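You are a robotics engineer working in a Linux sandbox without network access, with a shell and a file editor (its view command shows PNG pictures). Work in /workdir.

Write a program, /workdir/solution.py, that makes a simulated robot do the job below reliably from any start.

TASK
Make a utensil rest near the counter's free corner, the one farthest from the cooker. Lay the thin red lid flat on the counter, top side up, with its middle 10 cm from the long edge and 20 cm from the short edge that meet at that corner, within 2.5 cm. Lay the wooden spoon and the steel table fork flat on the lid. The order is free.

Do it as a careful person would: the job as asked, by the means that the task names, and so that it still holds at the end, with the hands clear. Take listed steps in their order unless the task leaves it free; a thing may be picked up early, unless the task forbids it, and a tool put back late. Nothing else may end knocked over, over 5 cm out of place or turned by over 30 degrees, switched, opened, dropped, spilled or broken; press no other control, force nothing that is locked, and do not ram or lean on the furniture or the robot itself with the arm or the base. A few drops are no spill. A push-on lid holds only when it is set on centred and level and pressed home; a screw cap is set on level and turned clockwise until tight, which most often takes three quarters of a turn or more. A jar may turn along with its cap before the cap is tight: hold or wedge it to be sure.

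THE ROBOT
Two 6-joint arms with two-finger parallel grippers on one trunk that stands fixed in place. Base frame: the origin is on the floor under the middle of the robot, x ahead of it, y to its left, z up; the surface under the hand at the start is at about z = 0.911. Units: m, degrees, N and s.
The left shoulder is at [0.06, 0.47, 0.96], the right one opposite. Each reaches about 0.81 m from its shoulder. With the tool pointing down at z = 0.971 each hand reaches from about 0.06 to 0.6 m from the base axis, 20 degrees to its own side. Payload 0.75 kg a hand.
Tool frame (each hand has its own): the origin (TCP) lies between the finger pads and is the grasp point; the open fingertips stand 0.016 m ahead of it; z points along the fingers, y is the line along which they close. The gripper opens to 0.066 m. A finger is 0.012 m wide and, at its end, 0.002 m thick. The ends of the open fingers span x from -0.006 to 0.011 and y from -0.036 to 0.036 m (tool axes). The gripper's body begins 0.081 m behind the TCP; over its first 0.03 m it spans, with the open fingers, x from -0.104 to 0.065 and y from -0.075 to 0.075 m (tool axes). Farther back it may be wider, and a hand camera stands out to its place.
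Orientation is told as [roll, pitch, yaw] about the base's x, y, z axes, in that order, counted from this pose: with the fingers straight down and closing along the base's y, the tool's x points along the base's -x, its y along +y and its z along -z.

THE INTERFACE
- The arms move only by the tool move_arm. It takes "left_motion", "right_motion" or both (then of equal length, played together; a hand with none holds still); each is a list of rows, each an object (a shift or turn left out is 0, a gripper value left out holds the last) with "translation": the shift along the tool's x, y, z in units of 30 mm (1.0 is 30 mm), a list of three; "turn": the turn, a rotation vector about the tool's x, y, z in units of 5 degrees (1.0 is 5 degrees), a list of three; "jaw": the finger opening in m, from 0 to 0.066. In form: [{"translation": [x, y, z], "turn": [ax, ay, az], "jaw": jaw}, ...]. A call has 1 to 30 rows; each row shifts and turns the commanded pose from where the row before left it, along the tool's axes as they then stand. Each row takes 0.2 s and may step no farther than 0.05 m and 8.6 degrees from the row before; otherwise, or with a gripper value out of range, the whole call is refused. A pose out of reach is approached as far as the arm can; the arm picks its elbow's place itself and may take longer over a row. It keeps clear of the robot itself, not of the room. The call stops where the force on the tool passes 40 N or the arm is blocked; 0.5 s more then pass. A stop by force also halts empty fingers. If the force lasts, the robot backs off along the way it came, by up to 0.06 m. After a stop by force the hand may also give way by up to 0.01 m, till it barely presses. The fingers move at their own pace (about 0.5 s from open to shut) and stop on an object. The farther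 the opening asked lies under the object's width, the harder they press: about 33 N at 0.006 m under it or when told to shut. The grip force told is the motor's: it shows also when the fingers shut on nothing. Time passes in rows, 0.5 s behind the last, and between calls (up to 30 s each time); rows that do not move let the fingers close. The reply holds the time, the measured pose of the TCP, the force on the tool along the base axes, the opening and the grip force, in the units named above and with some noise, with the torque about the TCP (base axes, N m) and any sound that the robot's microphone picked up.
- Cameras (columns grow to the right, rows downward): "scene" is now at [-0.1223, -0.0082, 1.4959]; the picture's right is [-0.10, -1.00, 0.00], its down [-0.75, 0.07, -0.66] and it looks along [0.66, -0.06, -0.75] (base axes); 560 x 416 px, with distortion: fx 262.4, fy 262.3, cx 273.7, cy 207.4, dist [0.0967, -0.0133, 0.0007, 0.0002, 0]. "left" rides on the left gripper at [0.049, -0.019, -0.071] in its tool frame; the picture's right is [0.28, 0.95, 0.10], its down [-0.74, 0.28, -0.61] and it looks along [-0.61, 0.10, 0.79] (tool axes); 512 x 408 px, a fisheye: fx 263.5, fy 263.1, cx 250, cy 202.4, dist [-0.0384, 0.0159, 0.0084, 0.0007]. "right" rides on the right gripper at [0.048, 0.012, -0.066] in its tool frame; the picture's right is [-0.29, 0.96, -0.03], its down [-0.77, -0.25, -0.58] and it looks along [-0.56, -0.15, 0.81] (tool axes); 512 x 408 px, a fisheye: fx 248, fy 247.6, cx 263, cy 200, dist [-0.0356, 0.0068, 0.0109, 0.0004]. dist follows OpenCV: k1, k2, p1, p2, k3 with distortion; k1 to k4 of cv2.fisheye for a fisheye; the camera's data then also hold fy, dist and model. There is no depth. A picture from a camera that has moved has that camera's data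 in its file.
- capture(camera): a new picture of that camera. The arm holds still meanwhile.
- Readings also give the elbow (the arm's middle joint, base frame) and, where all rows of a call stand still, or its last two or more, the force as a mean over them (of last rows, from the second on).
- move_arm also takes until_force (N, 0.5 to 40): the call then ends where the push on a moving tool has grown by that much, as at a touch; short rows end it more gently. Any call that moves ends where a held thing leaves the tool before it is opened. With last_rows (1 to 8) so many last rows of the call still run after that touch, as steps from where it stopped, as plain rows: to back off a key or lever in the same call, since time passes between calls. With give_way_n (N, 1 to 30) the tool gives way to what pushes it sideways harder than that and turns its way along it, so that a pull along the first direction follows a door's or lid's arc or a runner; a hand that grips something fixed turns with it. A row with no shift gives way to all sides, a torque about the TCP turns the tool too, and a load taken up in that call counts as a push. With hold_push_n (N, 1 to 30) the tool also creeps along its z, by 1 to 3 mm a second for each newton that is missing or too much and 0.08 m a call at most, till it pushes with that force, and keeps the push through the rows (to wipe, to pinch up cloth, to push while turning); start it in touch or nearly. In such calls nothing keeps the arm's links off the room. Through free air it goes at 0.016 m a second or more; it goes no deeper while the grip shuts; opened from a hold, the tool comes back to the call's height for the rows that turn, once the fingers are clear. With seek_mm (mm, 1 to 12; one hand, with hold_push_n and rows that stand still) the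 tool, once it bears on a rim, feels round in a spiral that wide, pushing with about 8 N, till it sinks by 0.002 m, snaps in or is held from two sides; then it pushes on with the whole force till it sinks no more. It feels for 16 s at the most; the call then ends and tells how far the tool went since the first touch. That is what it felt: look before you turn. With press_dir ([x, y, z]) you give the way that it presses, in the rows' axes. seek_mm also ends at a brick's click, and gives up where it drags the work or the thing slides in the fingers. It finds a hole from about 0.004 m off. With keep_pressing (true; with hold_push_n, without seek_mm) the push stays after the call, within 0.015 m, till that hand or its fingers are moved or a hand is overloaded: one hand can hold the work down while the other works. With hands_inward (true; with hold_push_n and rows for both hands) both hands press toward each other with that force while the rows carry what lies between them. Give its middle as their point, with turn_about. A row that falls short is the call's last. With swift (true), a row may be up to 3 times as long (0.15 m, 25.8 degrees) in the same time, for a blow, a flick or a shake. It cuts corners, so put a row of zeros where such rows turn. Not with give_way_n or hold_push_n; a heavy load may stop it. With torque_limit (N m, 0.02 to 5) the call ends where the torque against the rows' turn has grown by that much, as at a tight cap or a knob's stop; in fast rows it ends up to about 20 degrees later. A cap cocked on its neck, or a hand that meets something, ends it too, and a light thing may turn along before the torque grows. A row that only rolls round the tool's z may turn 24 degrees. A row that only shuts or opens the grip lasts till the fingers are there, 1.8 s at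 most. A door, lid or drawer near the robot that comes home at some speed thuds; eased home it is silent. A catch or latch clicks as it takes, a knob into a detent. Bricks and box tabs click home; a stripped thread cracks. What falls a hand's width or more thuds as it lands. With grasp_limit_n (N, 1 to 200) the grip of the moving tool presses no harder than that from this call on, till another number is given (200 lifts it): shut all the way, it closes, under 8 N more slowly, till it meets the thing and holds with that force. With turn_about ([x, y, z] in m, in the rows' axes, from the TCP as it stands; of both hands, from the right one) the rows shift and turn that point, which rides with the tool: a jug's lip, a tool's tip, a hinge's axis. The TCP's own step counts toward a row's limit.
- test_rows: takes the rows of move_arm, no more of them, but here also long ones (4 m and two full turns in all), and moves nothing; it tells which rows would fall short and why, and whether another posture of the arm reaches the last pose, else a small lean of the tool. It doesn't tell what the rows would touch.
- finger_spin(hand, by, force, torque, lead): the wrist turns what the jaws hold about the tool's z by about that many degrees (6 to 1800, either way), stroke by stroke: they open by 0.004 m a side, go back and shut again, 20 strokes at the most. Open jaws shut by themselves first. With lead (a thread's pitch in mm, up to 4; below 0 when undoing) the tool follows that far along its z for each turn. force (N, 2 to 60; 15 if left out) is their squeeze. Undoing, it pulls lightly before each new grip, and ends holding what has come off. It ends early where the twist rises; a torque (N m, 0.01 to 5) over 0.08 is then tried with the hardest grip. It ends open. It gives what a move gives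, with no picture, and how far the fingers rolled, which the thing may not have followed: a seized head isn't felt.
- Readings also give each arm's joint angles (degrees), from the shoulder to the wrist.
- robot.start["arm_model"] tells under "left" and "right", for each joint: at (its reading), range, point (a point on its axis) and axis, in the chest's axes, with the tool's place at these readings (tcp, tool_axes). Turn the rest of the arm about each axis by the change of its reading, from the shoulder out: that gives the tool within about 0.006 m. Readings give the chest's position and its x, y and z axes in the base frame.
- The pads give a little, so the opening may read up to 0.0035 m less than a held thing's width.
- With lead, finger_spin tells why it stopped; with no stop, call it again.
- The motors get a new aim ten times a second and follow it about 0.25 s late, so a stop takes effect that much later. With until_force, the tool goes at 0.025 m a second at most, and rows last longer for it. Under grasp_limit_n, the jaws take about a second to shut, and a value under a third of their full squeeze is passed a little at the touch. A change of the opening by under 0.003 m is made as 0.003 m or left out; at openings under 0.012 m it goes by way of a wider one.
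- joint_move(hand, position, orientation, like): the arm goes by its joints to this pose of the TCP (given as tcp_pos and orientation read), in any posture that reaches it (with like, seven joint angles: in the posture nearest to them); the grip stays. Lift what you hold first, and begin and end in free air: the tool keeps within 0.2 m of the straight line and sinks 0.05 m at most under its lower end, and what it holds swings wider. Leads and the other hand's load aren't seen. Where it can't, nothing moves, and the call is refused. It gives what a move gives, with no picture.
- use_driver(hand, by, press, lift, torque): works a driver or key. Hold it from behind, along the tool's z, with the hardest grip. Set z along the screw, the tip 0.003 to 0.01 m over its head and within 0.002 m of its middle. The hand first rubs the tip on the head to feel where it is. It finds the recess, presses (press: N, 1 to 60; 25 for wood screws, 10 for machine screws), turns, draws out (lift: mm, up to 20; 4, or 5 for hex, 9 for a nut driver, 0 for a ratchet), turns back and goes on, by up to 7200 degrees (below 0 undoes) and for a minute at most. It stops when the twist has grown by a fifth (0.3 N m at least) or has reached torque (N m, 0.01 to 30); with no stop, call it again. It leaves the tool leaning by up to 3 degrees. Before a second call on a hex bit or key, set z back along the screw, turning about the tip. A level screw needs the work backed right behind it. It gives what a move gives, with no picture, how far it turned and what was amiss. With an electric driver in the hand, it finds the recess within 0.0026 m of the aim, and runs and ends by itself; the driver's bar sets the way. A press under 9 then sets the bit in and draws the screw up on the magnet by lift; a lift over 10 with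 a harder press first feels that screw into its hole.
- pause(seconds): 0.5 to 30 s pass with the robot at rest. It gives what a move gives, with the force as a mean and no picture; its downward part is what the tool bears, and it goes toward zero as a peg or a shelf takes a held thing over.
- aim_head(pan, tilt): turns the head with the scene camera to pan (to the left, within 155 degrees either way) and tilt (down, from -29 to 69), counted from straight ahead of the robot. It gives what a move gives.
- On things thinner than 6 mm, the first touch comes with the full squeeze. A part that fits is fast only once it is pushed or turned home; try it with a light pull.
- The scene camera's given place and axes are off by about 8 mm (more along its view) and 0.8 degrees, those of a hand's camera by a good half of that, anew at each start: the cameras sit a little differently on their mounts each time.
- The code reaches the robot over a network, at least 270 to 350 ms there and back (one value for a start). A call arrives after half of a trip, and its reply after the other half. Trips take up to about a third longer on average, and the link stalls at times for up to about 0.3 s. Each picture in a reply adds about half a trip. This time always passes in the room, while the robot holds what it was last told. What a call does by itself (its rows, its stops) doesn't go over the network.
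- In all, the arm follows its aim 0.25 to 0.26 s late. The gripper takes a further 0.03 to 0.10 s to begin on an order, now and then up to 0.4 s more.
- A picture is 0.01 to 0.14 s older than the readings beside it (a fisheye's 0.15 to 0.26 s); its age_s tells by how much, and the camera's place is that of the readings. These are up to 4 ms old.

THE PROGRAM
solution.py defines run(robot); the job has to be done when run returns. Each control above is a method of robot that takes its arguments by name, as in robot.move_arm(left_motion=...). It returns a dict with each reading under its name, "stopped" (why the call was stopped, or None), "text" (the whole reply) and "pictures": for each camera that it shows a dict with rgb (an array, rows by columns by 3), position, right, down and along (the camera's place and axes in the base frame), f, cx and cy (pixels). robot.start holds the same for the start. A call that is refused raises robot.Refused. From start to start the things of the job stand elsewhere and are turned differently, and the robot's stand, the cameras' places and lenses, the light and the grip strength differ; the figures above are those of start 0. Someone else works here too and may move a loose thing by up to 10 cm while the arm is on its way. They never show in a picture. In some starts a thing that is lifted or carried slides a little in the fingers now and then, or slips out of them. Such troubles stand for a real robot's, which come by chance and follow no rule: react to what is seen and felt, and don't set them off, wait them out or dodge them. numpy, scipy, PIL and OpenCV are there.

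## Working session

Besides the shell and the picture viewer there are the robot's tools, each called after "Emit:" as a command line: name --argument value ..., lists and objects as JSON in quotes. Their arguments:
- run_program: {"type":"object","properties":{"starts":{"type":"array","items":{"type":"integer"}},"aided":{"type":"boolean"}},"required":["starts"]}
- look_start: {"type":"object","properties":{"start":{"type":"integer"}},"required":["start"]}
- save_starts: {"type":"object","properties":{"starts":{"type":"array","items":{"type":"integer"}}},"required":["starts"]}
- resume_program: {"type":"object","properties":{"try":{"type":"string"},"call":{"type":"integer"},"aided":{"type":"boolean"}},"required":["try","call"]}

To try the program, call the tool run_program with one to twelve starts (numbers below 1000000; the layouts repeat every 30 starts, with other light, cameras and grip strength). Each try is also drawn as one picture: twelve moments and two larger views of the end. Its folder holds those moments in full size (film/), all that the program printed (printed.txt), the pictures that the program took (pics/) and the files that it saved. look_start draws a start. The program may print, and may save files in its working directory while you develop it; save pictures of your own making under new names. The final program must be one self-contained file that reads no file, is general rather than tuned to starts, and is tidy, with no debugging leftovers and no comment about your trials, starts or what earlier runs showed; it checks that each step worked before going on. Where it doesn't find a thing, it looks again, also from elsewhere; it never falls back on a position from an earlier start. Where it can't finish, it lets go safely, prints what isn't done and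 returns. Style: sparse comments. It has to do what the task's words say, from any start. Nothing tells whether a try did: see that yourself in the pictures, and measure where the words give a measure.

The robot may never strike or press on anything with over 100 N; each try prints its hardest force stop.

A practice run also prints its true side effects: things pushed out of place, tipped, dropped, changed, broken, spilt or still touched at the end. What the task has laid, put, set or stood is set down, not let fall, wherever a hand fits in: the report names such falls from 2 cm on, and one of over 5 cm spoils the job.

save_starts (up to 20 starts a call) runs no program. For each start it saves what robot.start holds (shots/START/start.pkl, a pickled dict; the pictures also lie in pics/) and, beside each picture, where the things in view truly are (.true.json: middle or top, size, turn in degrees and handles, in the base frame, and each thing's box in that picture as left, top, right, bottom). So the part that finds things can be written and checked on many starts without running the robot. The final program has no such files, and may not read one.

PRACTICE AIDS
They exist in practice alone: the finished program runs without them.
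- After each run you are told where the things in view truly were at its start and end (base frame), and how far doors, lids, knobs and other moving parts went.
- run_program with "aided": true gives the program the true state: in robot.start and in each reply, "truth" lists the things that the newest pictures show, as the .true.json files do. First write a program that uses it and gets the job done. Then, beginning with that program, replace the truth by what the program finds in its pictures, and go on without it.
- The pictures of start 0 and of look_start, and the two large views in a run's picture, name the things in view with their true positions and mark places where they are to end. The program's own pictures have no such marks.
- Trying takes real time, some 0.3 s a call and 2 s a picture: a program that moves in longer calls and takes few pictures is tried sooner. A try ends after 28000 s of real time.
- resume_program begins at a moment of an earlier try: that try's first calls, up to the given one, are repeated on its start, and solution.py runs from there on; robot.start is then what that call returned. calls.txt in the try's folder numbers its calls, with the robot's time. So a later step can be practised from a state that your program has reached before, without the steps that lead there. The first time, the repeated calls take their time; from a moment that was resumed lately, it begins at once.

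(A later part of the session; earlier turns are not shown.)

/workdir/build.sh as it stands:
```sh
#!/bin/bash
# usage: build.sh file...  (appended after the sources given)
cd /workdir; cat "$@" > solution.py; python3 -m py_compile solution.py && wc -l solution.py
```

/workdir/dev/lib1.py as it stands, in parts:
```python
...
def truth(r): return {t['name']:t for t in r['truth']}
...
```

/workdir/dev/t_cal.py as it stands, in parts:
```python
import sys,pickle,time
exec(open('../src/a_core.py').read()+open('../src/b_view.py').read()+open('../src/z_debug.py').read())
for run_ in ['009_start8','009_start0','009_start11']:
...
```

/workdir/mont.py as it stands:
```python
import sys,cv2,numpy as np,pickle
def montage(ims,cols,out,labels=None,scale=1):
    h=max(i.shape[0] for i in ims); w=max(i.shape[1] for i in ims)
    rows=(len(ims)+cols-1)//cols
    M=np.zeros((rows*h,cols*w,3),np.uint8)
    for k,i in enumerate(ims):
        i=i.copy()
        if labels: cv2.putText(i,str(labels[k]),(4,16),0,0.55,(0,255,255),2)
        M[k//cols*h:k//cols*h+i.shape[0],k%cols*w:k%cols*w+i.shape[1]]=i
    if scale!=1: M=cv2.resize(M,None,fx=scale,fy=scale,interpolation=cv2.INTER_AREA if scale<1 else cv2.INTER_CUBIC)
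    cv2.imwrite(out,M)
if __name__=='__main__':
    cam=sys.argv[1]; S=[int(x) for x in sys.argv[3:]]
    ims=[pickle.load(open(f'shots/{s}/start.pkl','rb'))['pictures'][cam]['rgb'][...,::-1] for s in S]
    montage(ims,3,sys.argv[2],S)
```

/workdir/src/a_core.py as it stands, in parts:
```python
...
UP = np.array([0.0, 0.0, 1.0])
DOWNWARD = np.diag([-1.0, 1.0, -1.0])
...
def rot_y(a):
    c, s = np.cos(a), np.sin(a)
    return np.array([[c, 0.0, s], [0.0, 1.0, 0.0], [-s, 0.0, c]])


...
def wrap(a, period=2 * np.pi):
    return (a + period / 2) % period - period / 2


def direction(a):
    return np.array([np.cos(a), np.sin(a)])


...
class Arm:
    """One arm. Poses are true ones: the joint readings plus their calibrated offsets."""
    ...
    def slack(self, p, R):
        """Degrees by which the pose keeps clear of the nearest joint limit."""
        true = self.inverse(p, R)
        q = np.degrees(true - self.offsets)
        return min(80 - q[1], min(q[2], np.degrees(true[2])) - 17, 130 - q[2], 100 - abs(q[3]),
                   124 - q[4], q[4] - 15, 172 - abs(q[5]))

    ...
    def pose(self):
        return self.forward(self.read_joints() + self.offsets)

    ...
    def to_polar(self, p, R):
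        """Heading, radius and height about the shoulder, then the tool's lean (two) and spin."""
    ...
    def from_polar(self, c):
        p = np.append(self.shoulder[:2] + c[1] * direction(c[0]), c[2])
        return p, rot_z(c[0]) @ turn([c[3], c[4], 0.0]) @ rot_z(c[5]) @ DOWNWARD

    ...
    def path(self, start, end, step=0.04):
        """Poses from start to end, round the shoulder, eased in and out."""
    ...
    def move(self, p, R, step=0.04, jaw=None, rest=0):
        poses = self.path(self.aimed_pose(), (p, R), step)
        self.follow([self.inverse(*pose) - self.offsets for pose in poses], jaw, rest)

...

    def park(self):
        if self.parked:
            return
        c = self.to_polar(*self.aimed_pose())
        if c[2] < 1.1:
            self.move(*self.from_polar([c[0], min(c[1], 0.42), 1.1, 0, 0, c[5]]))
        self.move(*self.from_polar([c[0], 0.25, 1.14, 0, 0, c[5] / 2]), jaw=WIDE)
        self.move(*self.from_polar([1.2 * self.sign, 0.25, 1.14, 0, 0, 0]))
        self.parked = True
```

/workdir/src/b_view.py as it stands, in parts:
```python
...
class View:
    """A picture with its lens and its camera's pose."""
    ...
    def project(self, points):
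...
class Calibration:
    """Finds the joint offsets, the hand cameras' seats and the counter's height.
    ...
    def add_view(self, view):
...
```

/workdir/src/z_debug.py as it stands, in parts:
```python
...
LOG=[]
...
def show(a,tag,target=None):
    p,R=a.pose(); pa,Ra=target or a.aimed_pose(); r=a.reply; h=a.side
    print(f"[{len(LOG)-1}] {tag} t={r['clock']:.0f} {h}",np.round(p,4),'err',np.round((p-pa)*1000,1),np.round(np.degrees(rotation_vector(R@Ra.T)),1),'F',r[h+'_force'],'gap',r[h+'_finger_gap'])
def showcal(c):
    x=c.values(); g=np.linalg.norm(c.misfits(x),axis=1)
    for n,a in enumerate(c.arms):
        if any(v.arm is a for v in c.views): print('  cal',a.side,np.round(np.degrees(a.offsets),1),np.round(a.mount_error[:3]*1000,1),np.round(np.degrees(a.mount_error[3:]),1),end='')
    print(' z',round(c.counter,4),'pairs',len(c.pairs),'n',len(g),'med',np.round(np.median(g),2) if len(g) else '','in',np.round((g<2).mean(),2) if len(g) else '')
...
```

View /workdir/v/a.png

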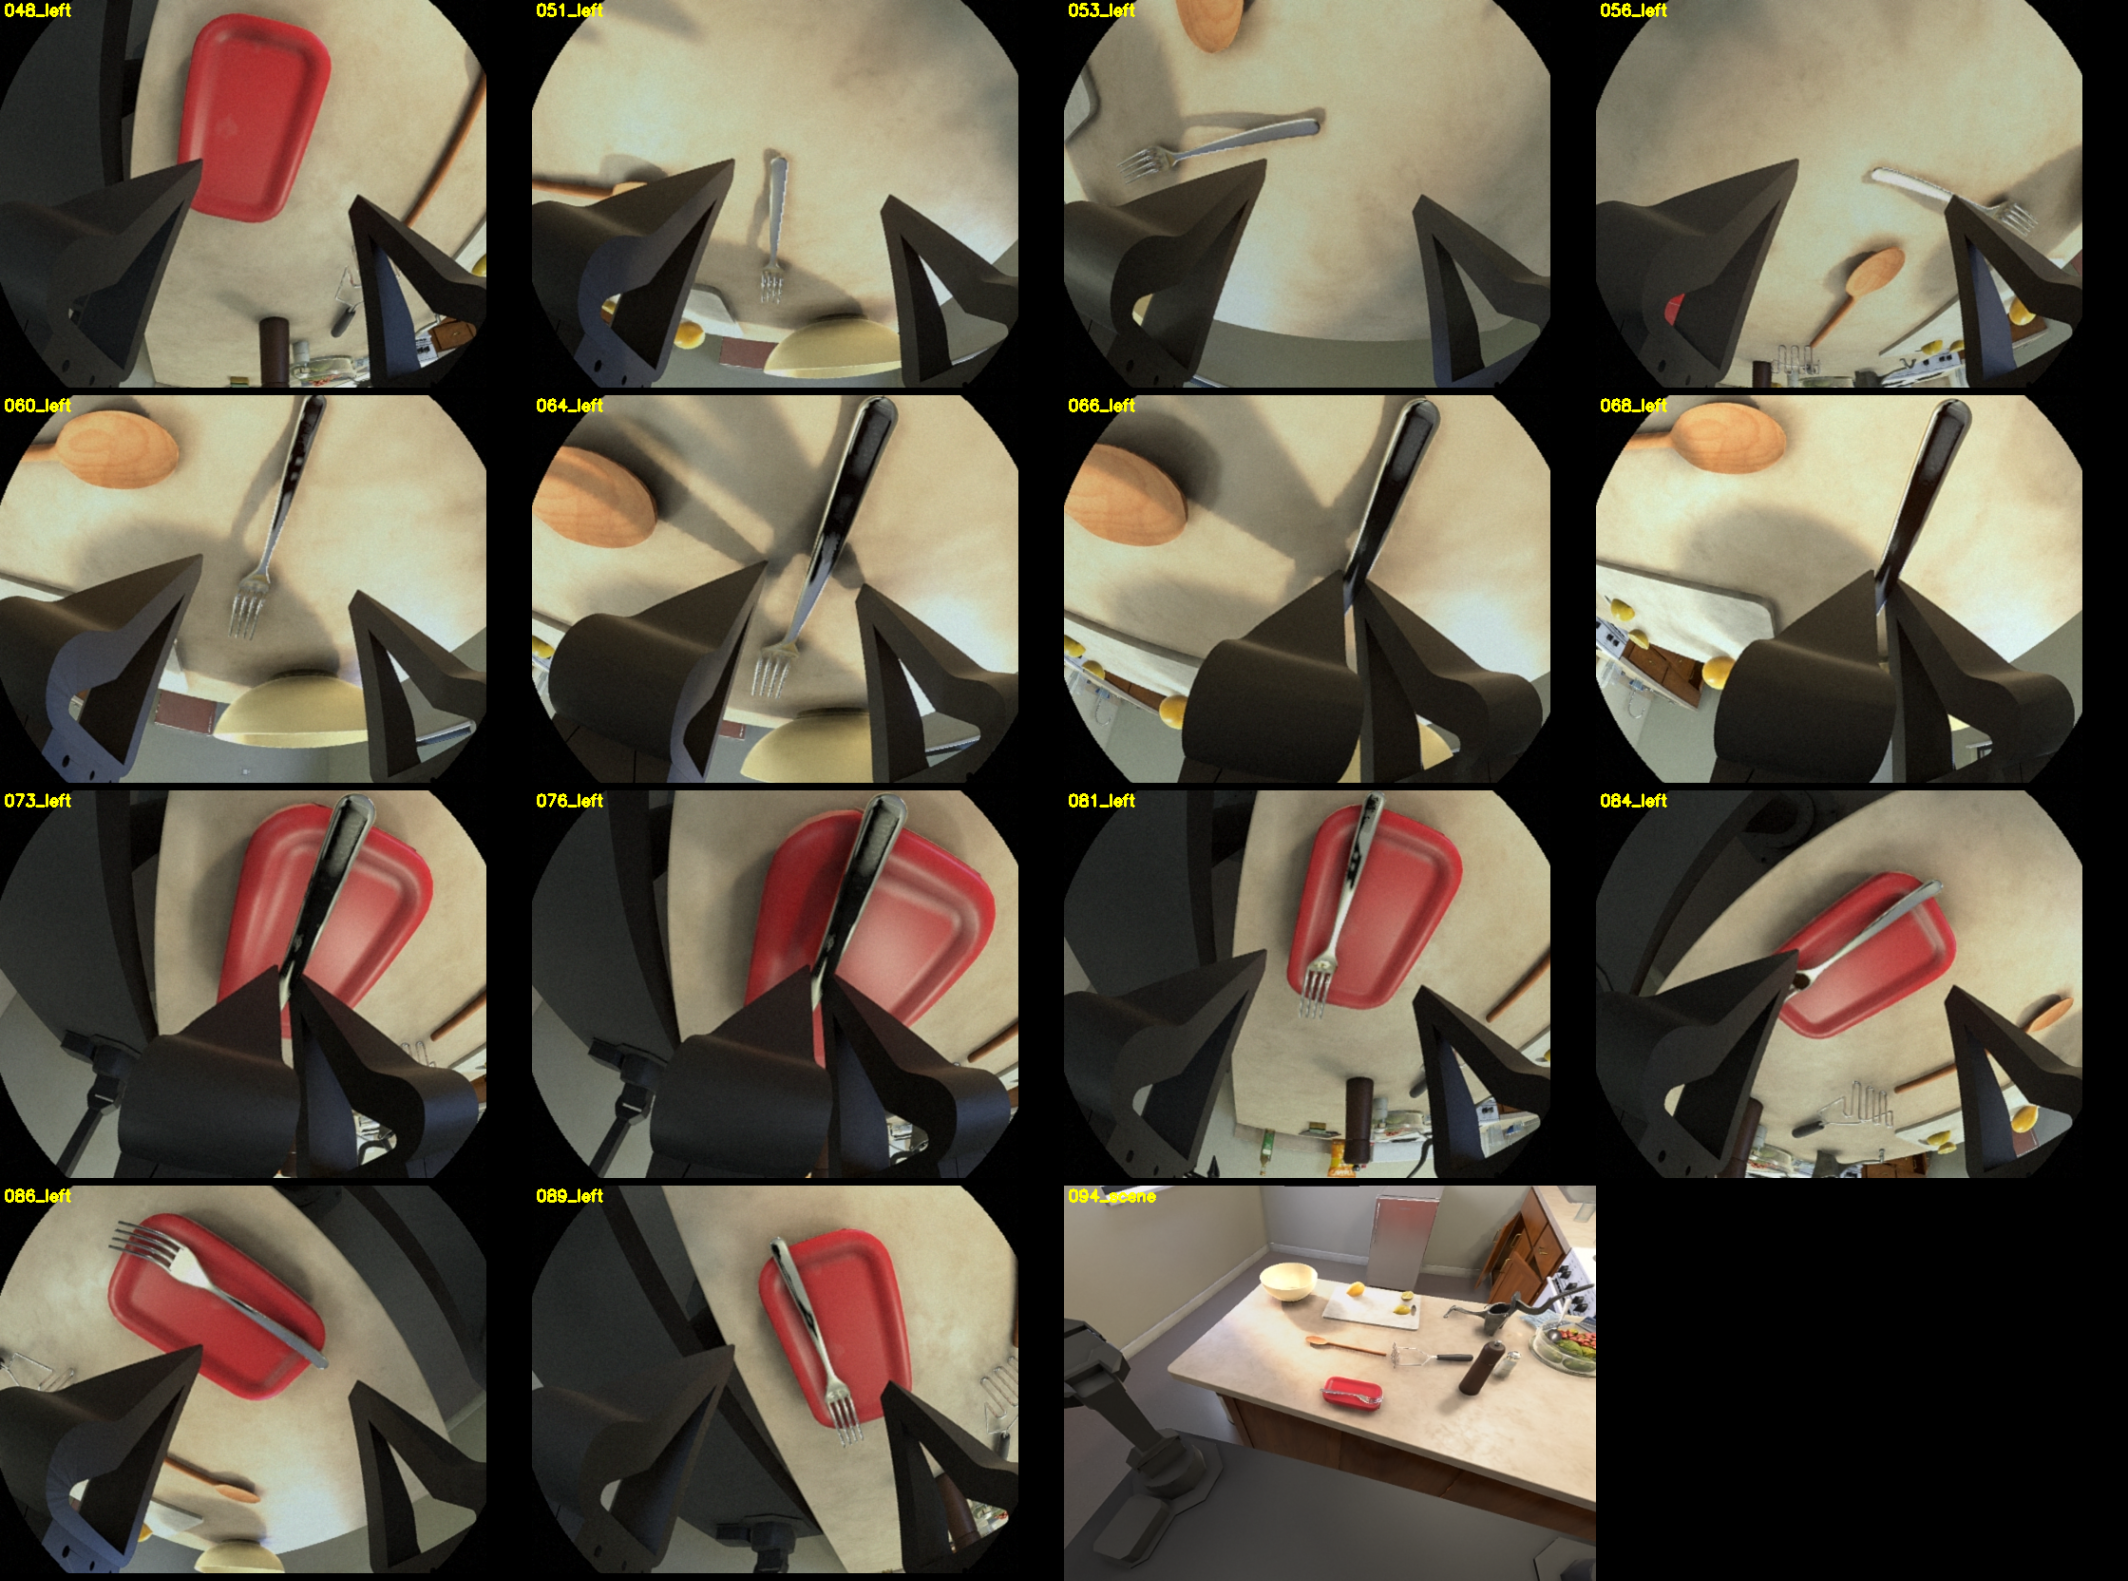

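```bash
cd /workdir/dev; cat > off.py <<'E'
import sys,pickle,time,glob,os
sys.path.insert(0,'/workdir')
from mont import montage
for f_ in sorted(glob.glob('/workdir/src/[a-y]_*.py'))+['/workdir/src/z_debug.py']: exec(compile(open(f_).read(),f_,'exec'))
def load(run_,calib=True,skip=()):
    L=pickle.load(open(f'/workdir/runs/{run_}/log.pkl','rb'))
    class R_: start=L[0][2]
    arms=[Arm(R_,s) for s in('left','right')]; cal=Calibration(arms); V=[]; T={}; last=L[0][2]
    for i,(n,k,r) in enumerate(L):
        T=dict(T)
        for t in r.get('truth') or []: T[t['name']]=t
        if 'left_tcp_pos' in r: last=r
        if n=='capture':
            c=k['camera']; v=View(r['pictures'][c],None if c=='scene' else arms[c=='right']); v.truth=T; v.i=i; v.cam=c; v.last=last; v.seen={t['name'] for t in r.get('truth') or []}; V.append(v)
            if calib and c!='scene' and last[c+'_finger_gap']>0.06 and i not in skip and last[c+'_joint angles'][3]>20: cal.add_view(v)
    return arms,cal,V
def bgr(x): return np.clip(x,0,255).astype(np.uint8)[...,::-1].copy()
def plane(v,o,eu,ev,nu,nv,res):
    P=np.array(o)+(np.arange(nv)-nv/2)[:,None,None]*res*np.array(ev)+(np.arange(nu)-nu/2)[None,:,None]*res*np.array(eu)
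    im=bgr(cv2.remap(v.rgb,*v.project(P),cv2.INTER_CUBIC))
    s=int(round(0.01/res)); im[nv//2%s::s,nu//2%s::s]=(255,0,0); im[nv//2,::3]=(0,255,0); im[::3,nu//2]=(0,255,0)
    return im
E
cat > g1.py <<'E'
from off import *
arms,cal,V=load('011_start14'); showcal(cal); ims=[];lab=[]
for v in V:
    if v.i in(41,43,45,48,67,69,71,62,63):
        t=v.truth['fork']; c=np.array(t['centre']); u=np.r_[direction(np.radians(t['yaw'])),0]; w=np.cross(UP,u); c[2]=t['foot_top_z'][0]+cal.counter-0.911
        ims.append(plane(v,c+[0,0,0.005],u,-w,600,160,0.0004)); lab.append(f'{v.i} top')
        ims.append(plane(v,c,u,-UP,600,160,0.0004)); lab.append(f'{v.i} side {np.round(w@(v.pose()[0]-c),2)} {np.round(u@(v.pose()[0]-c),2)} {np.round(v.pose()[0][2]-c[2],2)}')
montage(ims,2,'../v/a.png',lab)
print([v.i for v in V])
E
python3 g1.py
```

```text
  cal left [-0.   0.3 -0.4 -0.6 -0.3 -2.1] [ 1.3 -3.9  4.4] [-0.5 -0.6 -0.1] z 0.9112 pairs 23 n 311 med 0.78 in 0.91Traceback (most recent call last):
  File "/workdir/dev/g1.py", line 8, in <module>
    montage(ims,2,'../v/a.png',lab)
    ~~~~~~~^^^^^^^^^^^^^^^^^^^^^^^^
  File "/workdir/mont.py", line 3, in montage
    h=max(i.shape[0] for i in ims); w=max(i.shape[1] for i in ims)
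ValueError: max() iterable argument is empty
```

View /workdir/v/a.png

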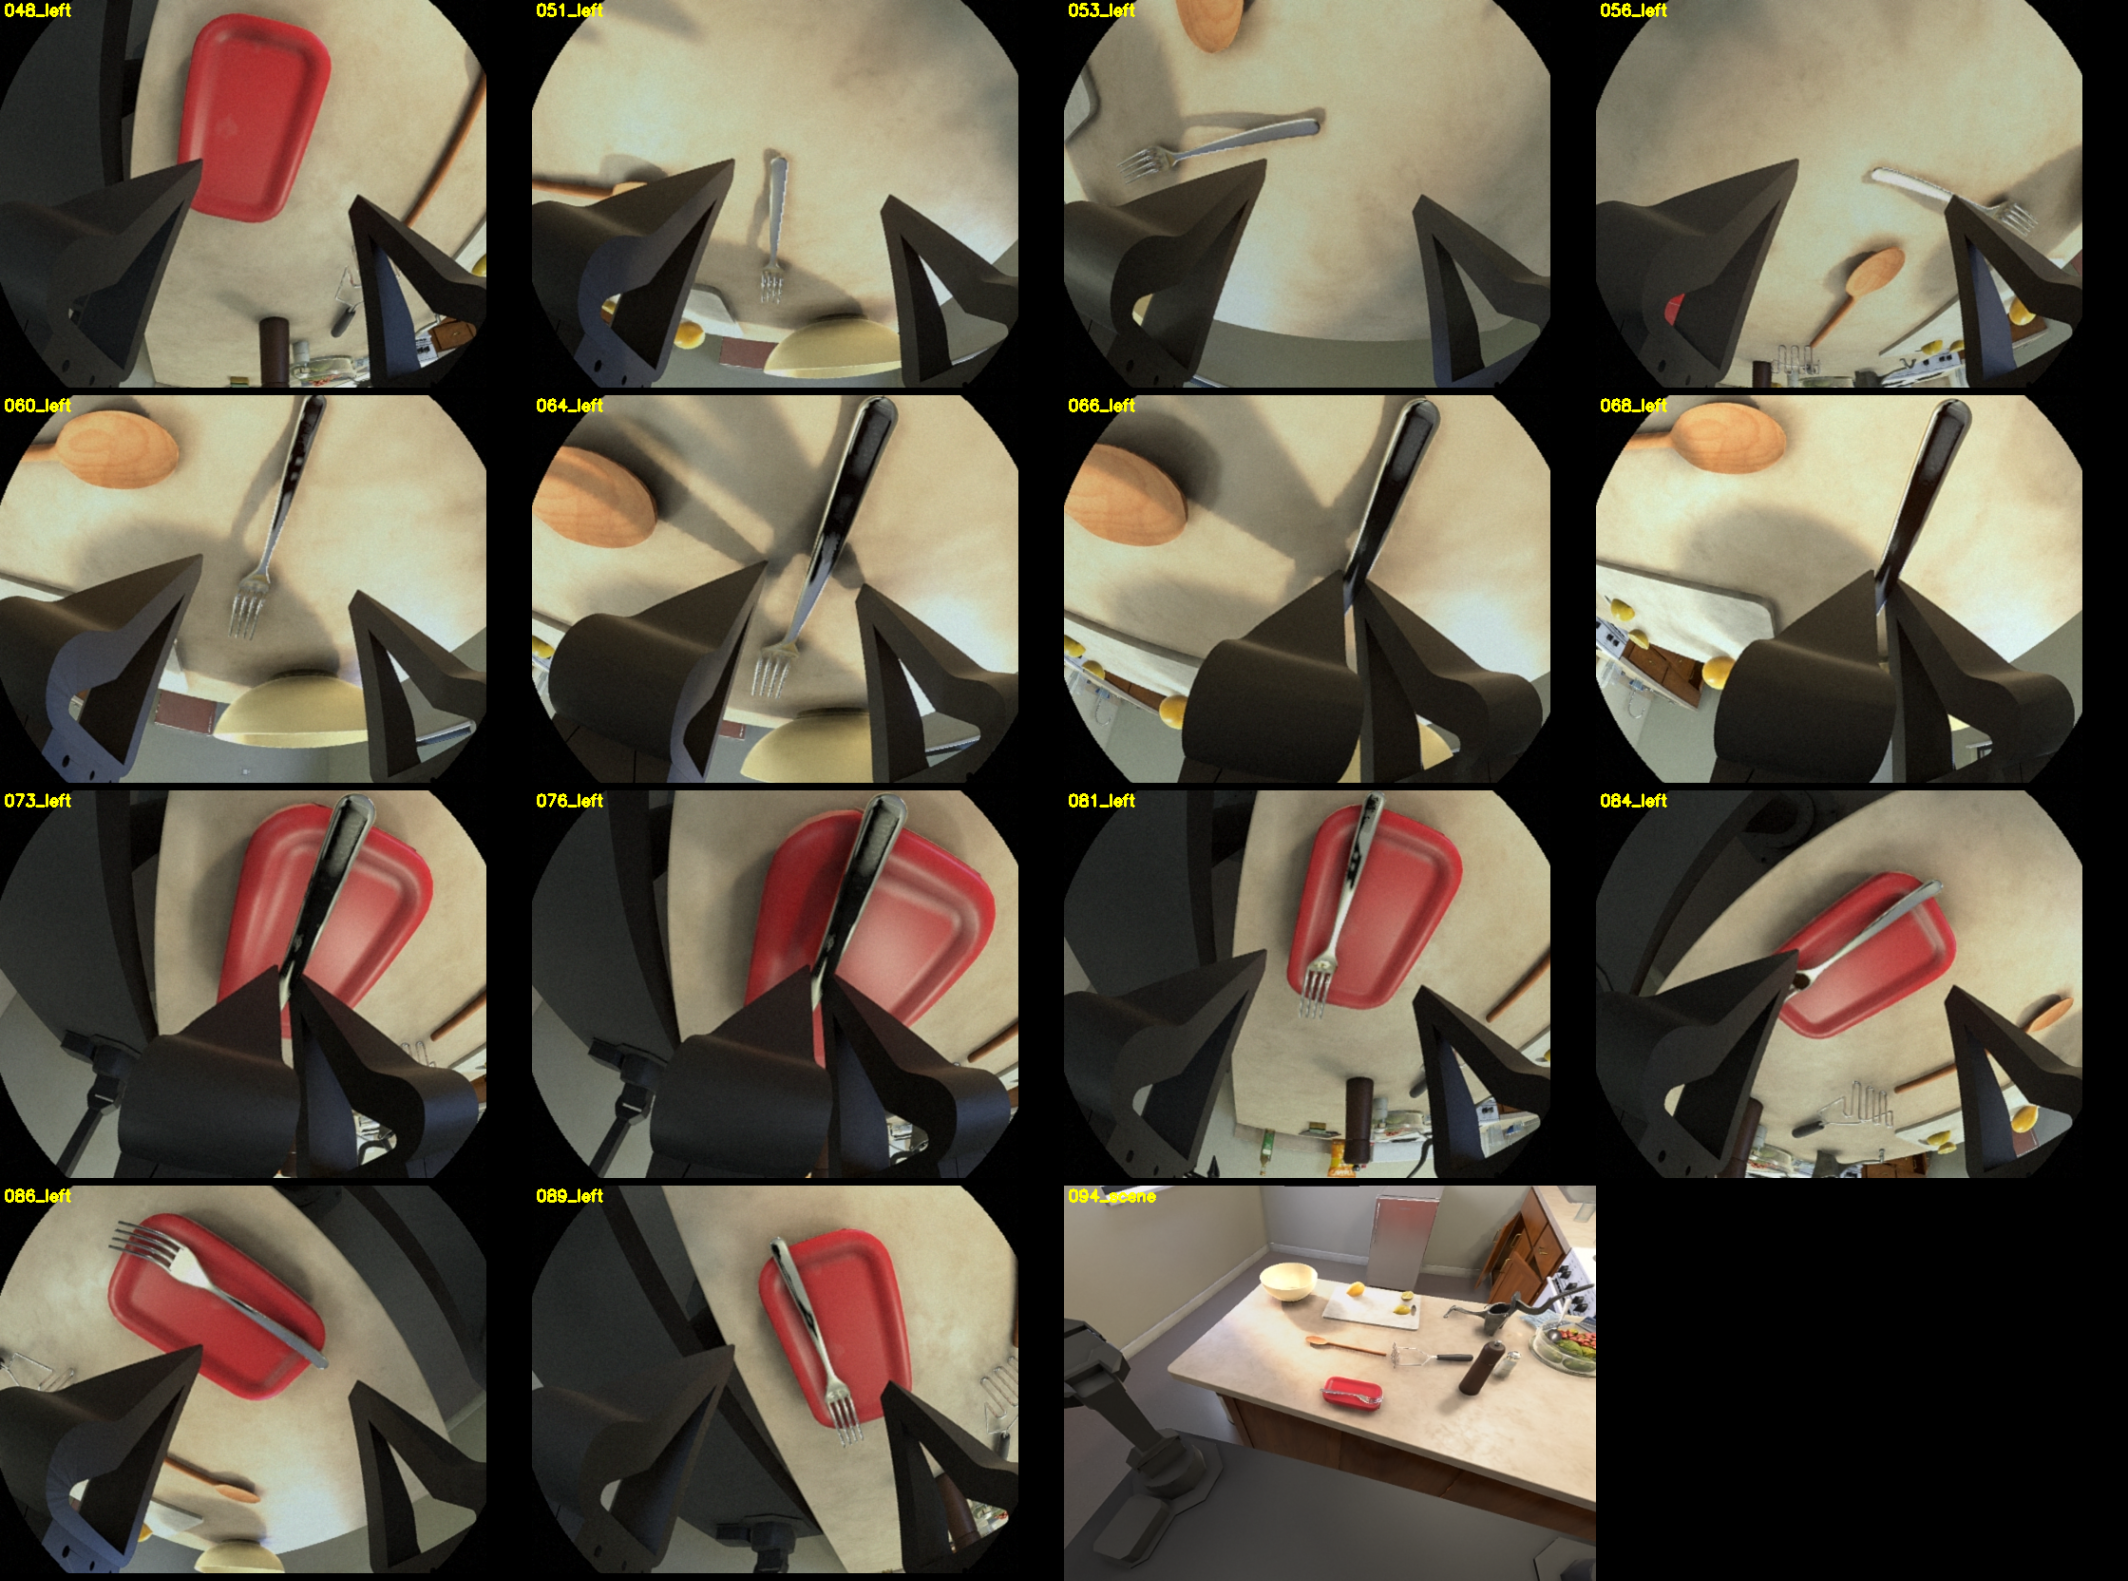

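```bash
cd /workdir/dev; sed -i 's/in(41,43,45,48,67,69,71,62,63)/in(42,44,47,68)/' g1.py; python3 g1.py
```

```text
  cal left [-0.   0.3 -0.4 -0.6 -0.3 -2.1] [ 1.3 -3.9  4.4] [-0.5 -0.6 -0.1] z 0.9112 pairs 23 n 311 med 0.78 in 0.91
[6, 8, 10, 12, 14, 16, 18, 21, 24, 26, 28, 31, 34, 38, 40, 42, 44, 47, 50, 52, 54, 57, 60, 64, 66, 68, 70, 74]
```

View /workdir/v/a.png

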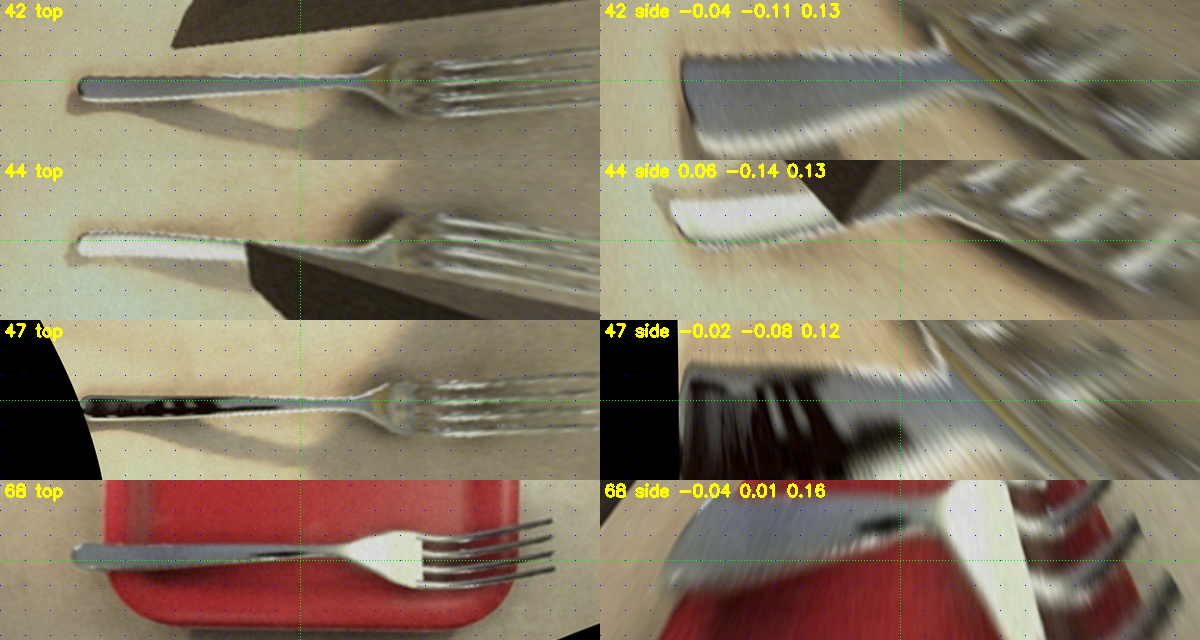

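```bash
cd /workdir/dev; cat > g2.py <<'E'
from off import *
arms,cal,V=load('011_start24'); showcal(cal); ims=[];lab=[]
print([v.i for v in V])
for v in V:
    if v.i in(10,14,16,18):
        t=v.truth['wooden spoon']; c=np.array(t['centre']); u=np.r_[direction(np.radians(t['yaw']+2)),0]; w=np.cross(UP,u); c[2]=cal.counter; c+=w*0.014
        ims.append(plane(v,c+[0,0,0.009],u,-w,660,160,0.0005)); lab.append(f'{v.i} top {np.round(w@(v.pose()[0]-c),2)} {np.round(u@(v.pose()[0]-c),2)} {np.round(v.pose()[0][2]-c[2],2)}')
montage(ims,2,'../v/a.png',lab); a=cv2.imread('../v/a.png'); ims=[];lab=[]
arms,cal,V=load('011_start14')
for v in V:
    if v.i in(38,68,70):
        t=v.truth['lid']; c=np.array(t['centre']); u=np.r_[direction(np.radians(t['yaw'])),0]; w=np.cross(UP,u); c[2]=cal.counter
        ims.append(plane(v,c+[0,0,0.025],u,-w,440,280,0.0005)); lab.append(f'{v.i} top {np.round(w@(v.pose()[0]-c),2)} {np.round(u@(v.pose()[0]-c),2)} {np.round(v.pose()[0][2]-c[2],2)}')
montage(ims,3,'../v/a.png',lab); cv2.imwrite('../v/a.png',np.vstack([a,cv2.imread('../v/a.png')]))
E
python3 g2.py
```

```text
  cal left [ 0.   0.3 -0.2  5.  -1.3 -1.2] [ 0.6 -1.6 -7.4] [-0.2 -0.3 -0. ] z 0.9164 pairs 28 n 444 med 0.94 in 0.88
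[6, 8, 10, 12, 14, 16, 18, 21, 24, 26, 28, 31, 34, 38, 40, 42, 44, 47, 50, 52, 54, 57, 59, 63, 65, 67, 69, 73]
```

View /workdir/v/a.png

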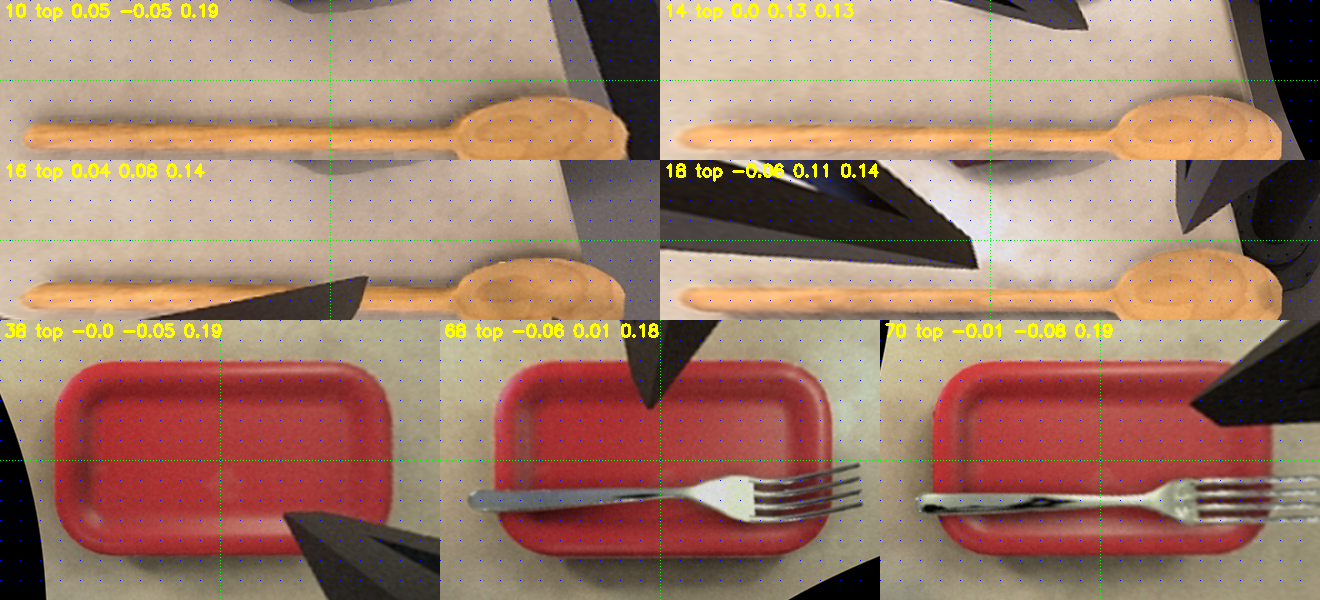

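```bash
cd /workdir; python3 - <<'E'
s=open('src/a_core.py').read()
s=s.replace("1.2 * self.sign","1.5 * self.sign")
s=s.replace('''    def park(self):''','''    def viewpoints(self, target, axis, distance):
        """Poses from which the hand camera sees the target clear of the fingers, best first."""
        heading = self.to_polar(target, DOWNWARD)[0]
        options = []
        for lean, spin in itertools.product(range(0, 41, 10), range(-160, 161, 20)):
            R = self.from_polar([heading, 0, 0, 0, -np.radians(lean), np.radians(spin)])[1]
            ray = R @ rot_y(np.radians(-14)) @ UP
            p = target - distance * ray - R @ self.mount[0]
            if self.slack(p, R) > 6:
                askew = wrap(np.arctan2(R[1, 1], R[0, 1]) - axis, np.pi)
                options.append(((np.arccos(-ray[2]) / 0.45) ** 2 + (askew / 0.7) ** 2 + (spin / 150) ** 2, p, R))
        return [option[1:] for option in sorted(options, key=lambda option: option[0])]

    def park(self):''')
open('src/a_core.py','w').write(s)
E
cat > dev/e8.py <<'E'

def main(robot):
    arms=[Arm(robot,s) for s in('left','right')]; cal=Calibration(arms)
    for a in arms: a.park()
    robot.capture(camera='scene'); T=robot.truth
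    lid=np.array(T['lid']['centre'])
    def corner():
        c=T['laminate counter']; u=direction(np.radians(c['yaw'])); v=np.array([-u[1],u[0]])
        return np.array(c['top'][:2])-0.78*u-0.37*v,u,v
    if 'laminate counter' not in T: robot.aim_head(pan=robot.start['head pan, tilt'][0]-25,tilt=40); robot.capture(camera='scene')
    k,u,v=corner(); mid=(k+lid[:2])/2+[0.12+0.1,0]
    robot.aim_head(pan=np.degrees(np.arctan2(mid[1],mid[0])),tilt=42); robot.capture(camera='scene'); robot.capture(camera='scene')
    jobs=[(n,np.array(T[n]['centre'][:2]),np.radians(T[n]['yaw']),0.25) for n in('lid','wooden spoon','fork')]+[('corner',k+0.12*u+0.07*v,np.arctan2(u[1],u[0]),0.3)]
    for A in arms:
        mine=[j for j in jobs if min(arms,key=lambda a:np.linalg.norm(a.shoulder[:2]-j[1])) is A]
        if not mine: continue
        def look(p,R,tag):
            A.move(p,R,rest=1); vw=View(robot.capture(camera=A.side)['pictures'][A.side],A); LOG[-1][1]['tag']=tag; cal.add_view(vw); show(A,tag); showcal(cal)
        hd,r=A.to_polar(np.r_[mine[0][1],0],DOWNWARD)[:2]; r=min(r,0.47)
        A.move(*A.from_polar([hd,0.3,1.12,0,0,0]))
        for dr,t,sp in((0,0,-80),(0,0,0),(0.08,20,80)):
            look(*A.from_polar([hd,r+dr,1.05,0,-np.radians(t),np.radians(sp)]),'cal')
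        for n,xy,ax,d in mine:
            P=A.viewpoints(np.r_[xy,cal.counter],ax,d)
            if not P: print('NO VIEW',n); continue
            print(np.round(A.to_polar(*P[0]),2)); look(*P[0],n)
        A.park()
E
./build.sh src/a_core.py src/b_view.py src/z_debug.py dev/e8.py
```

```text
468 solution.py
```

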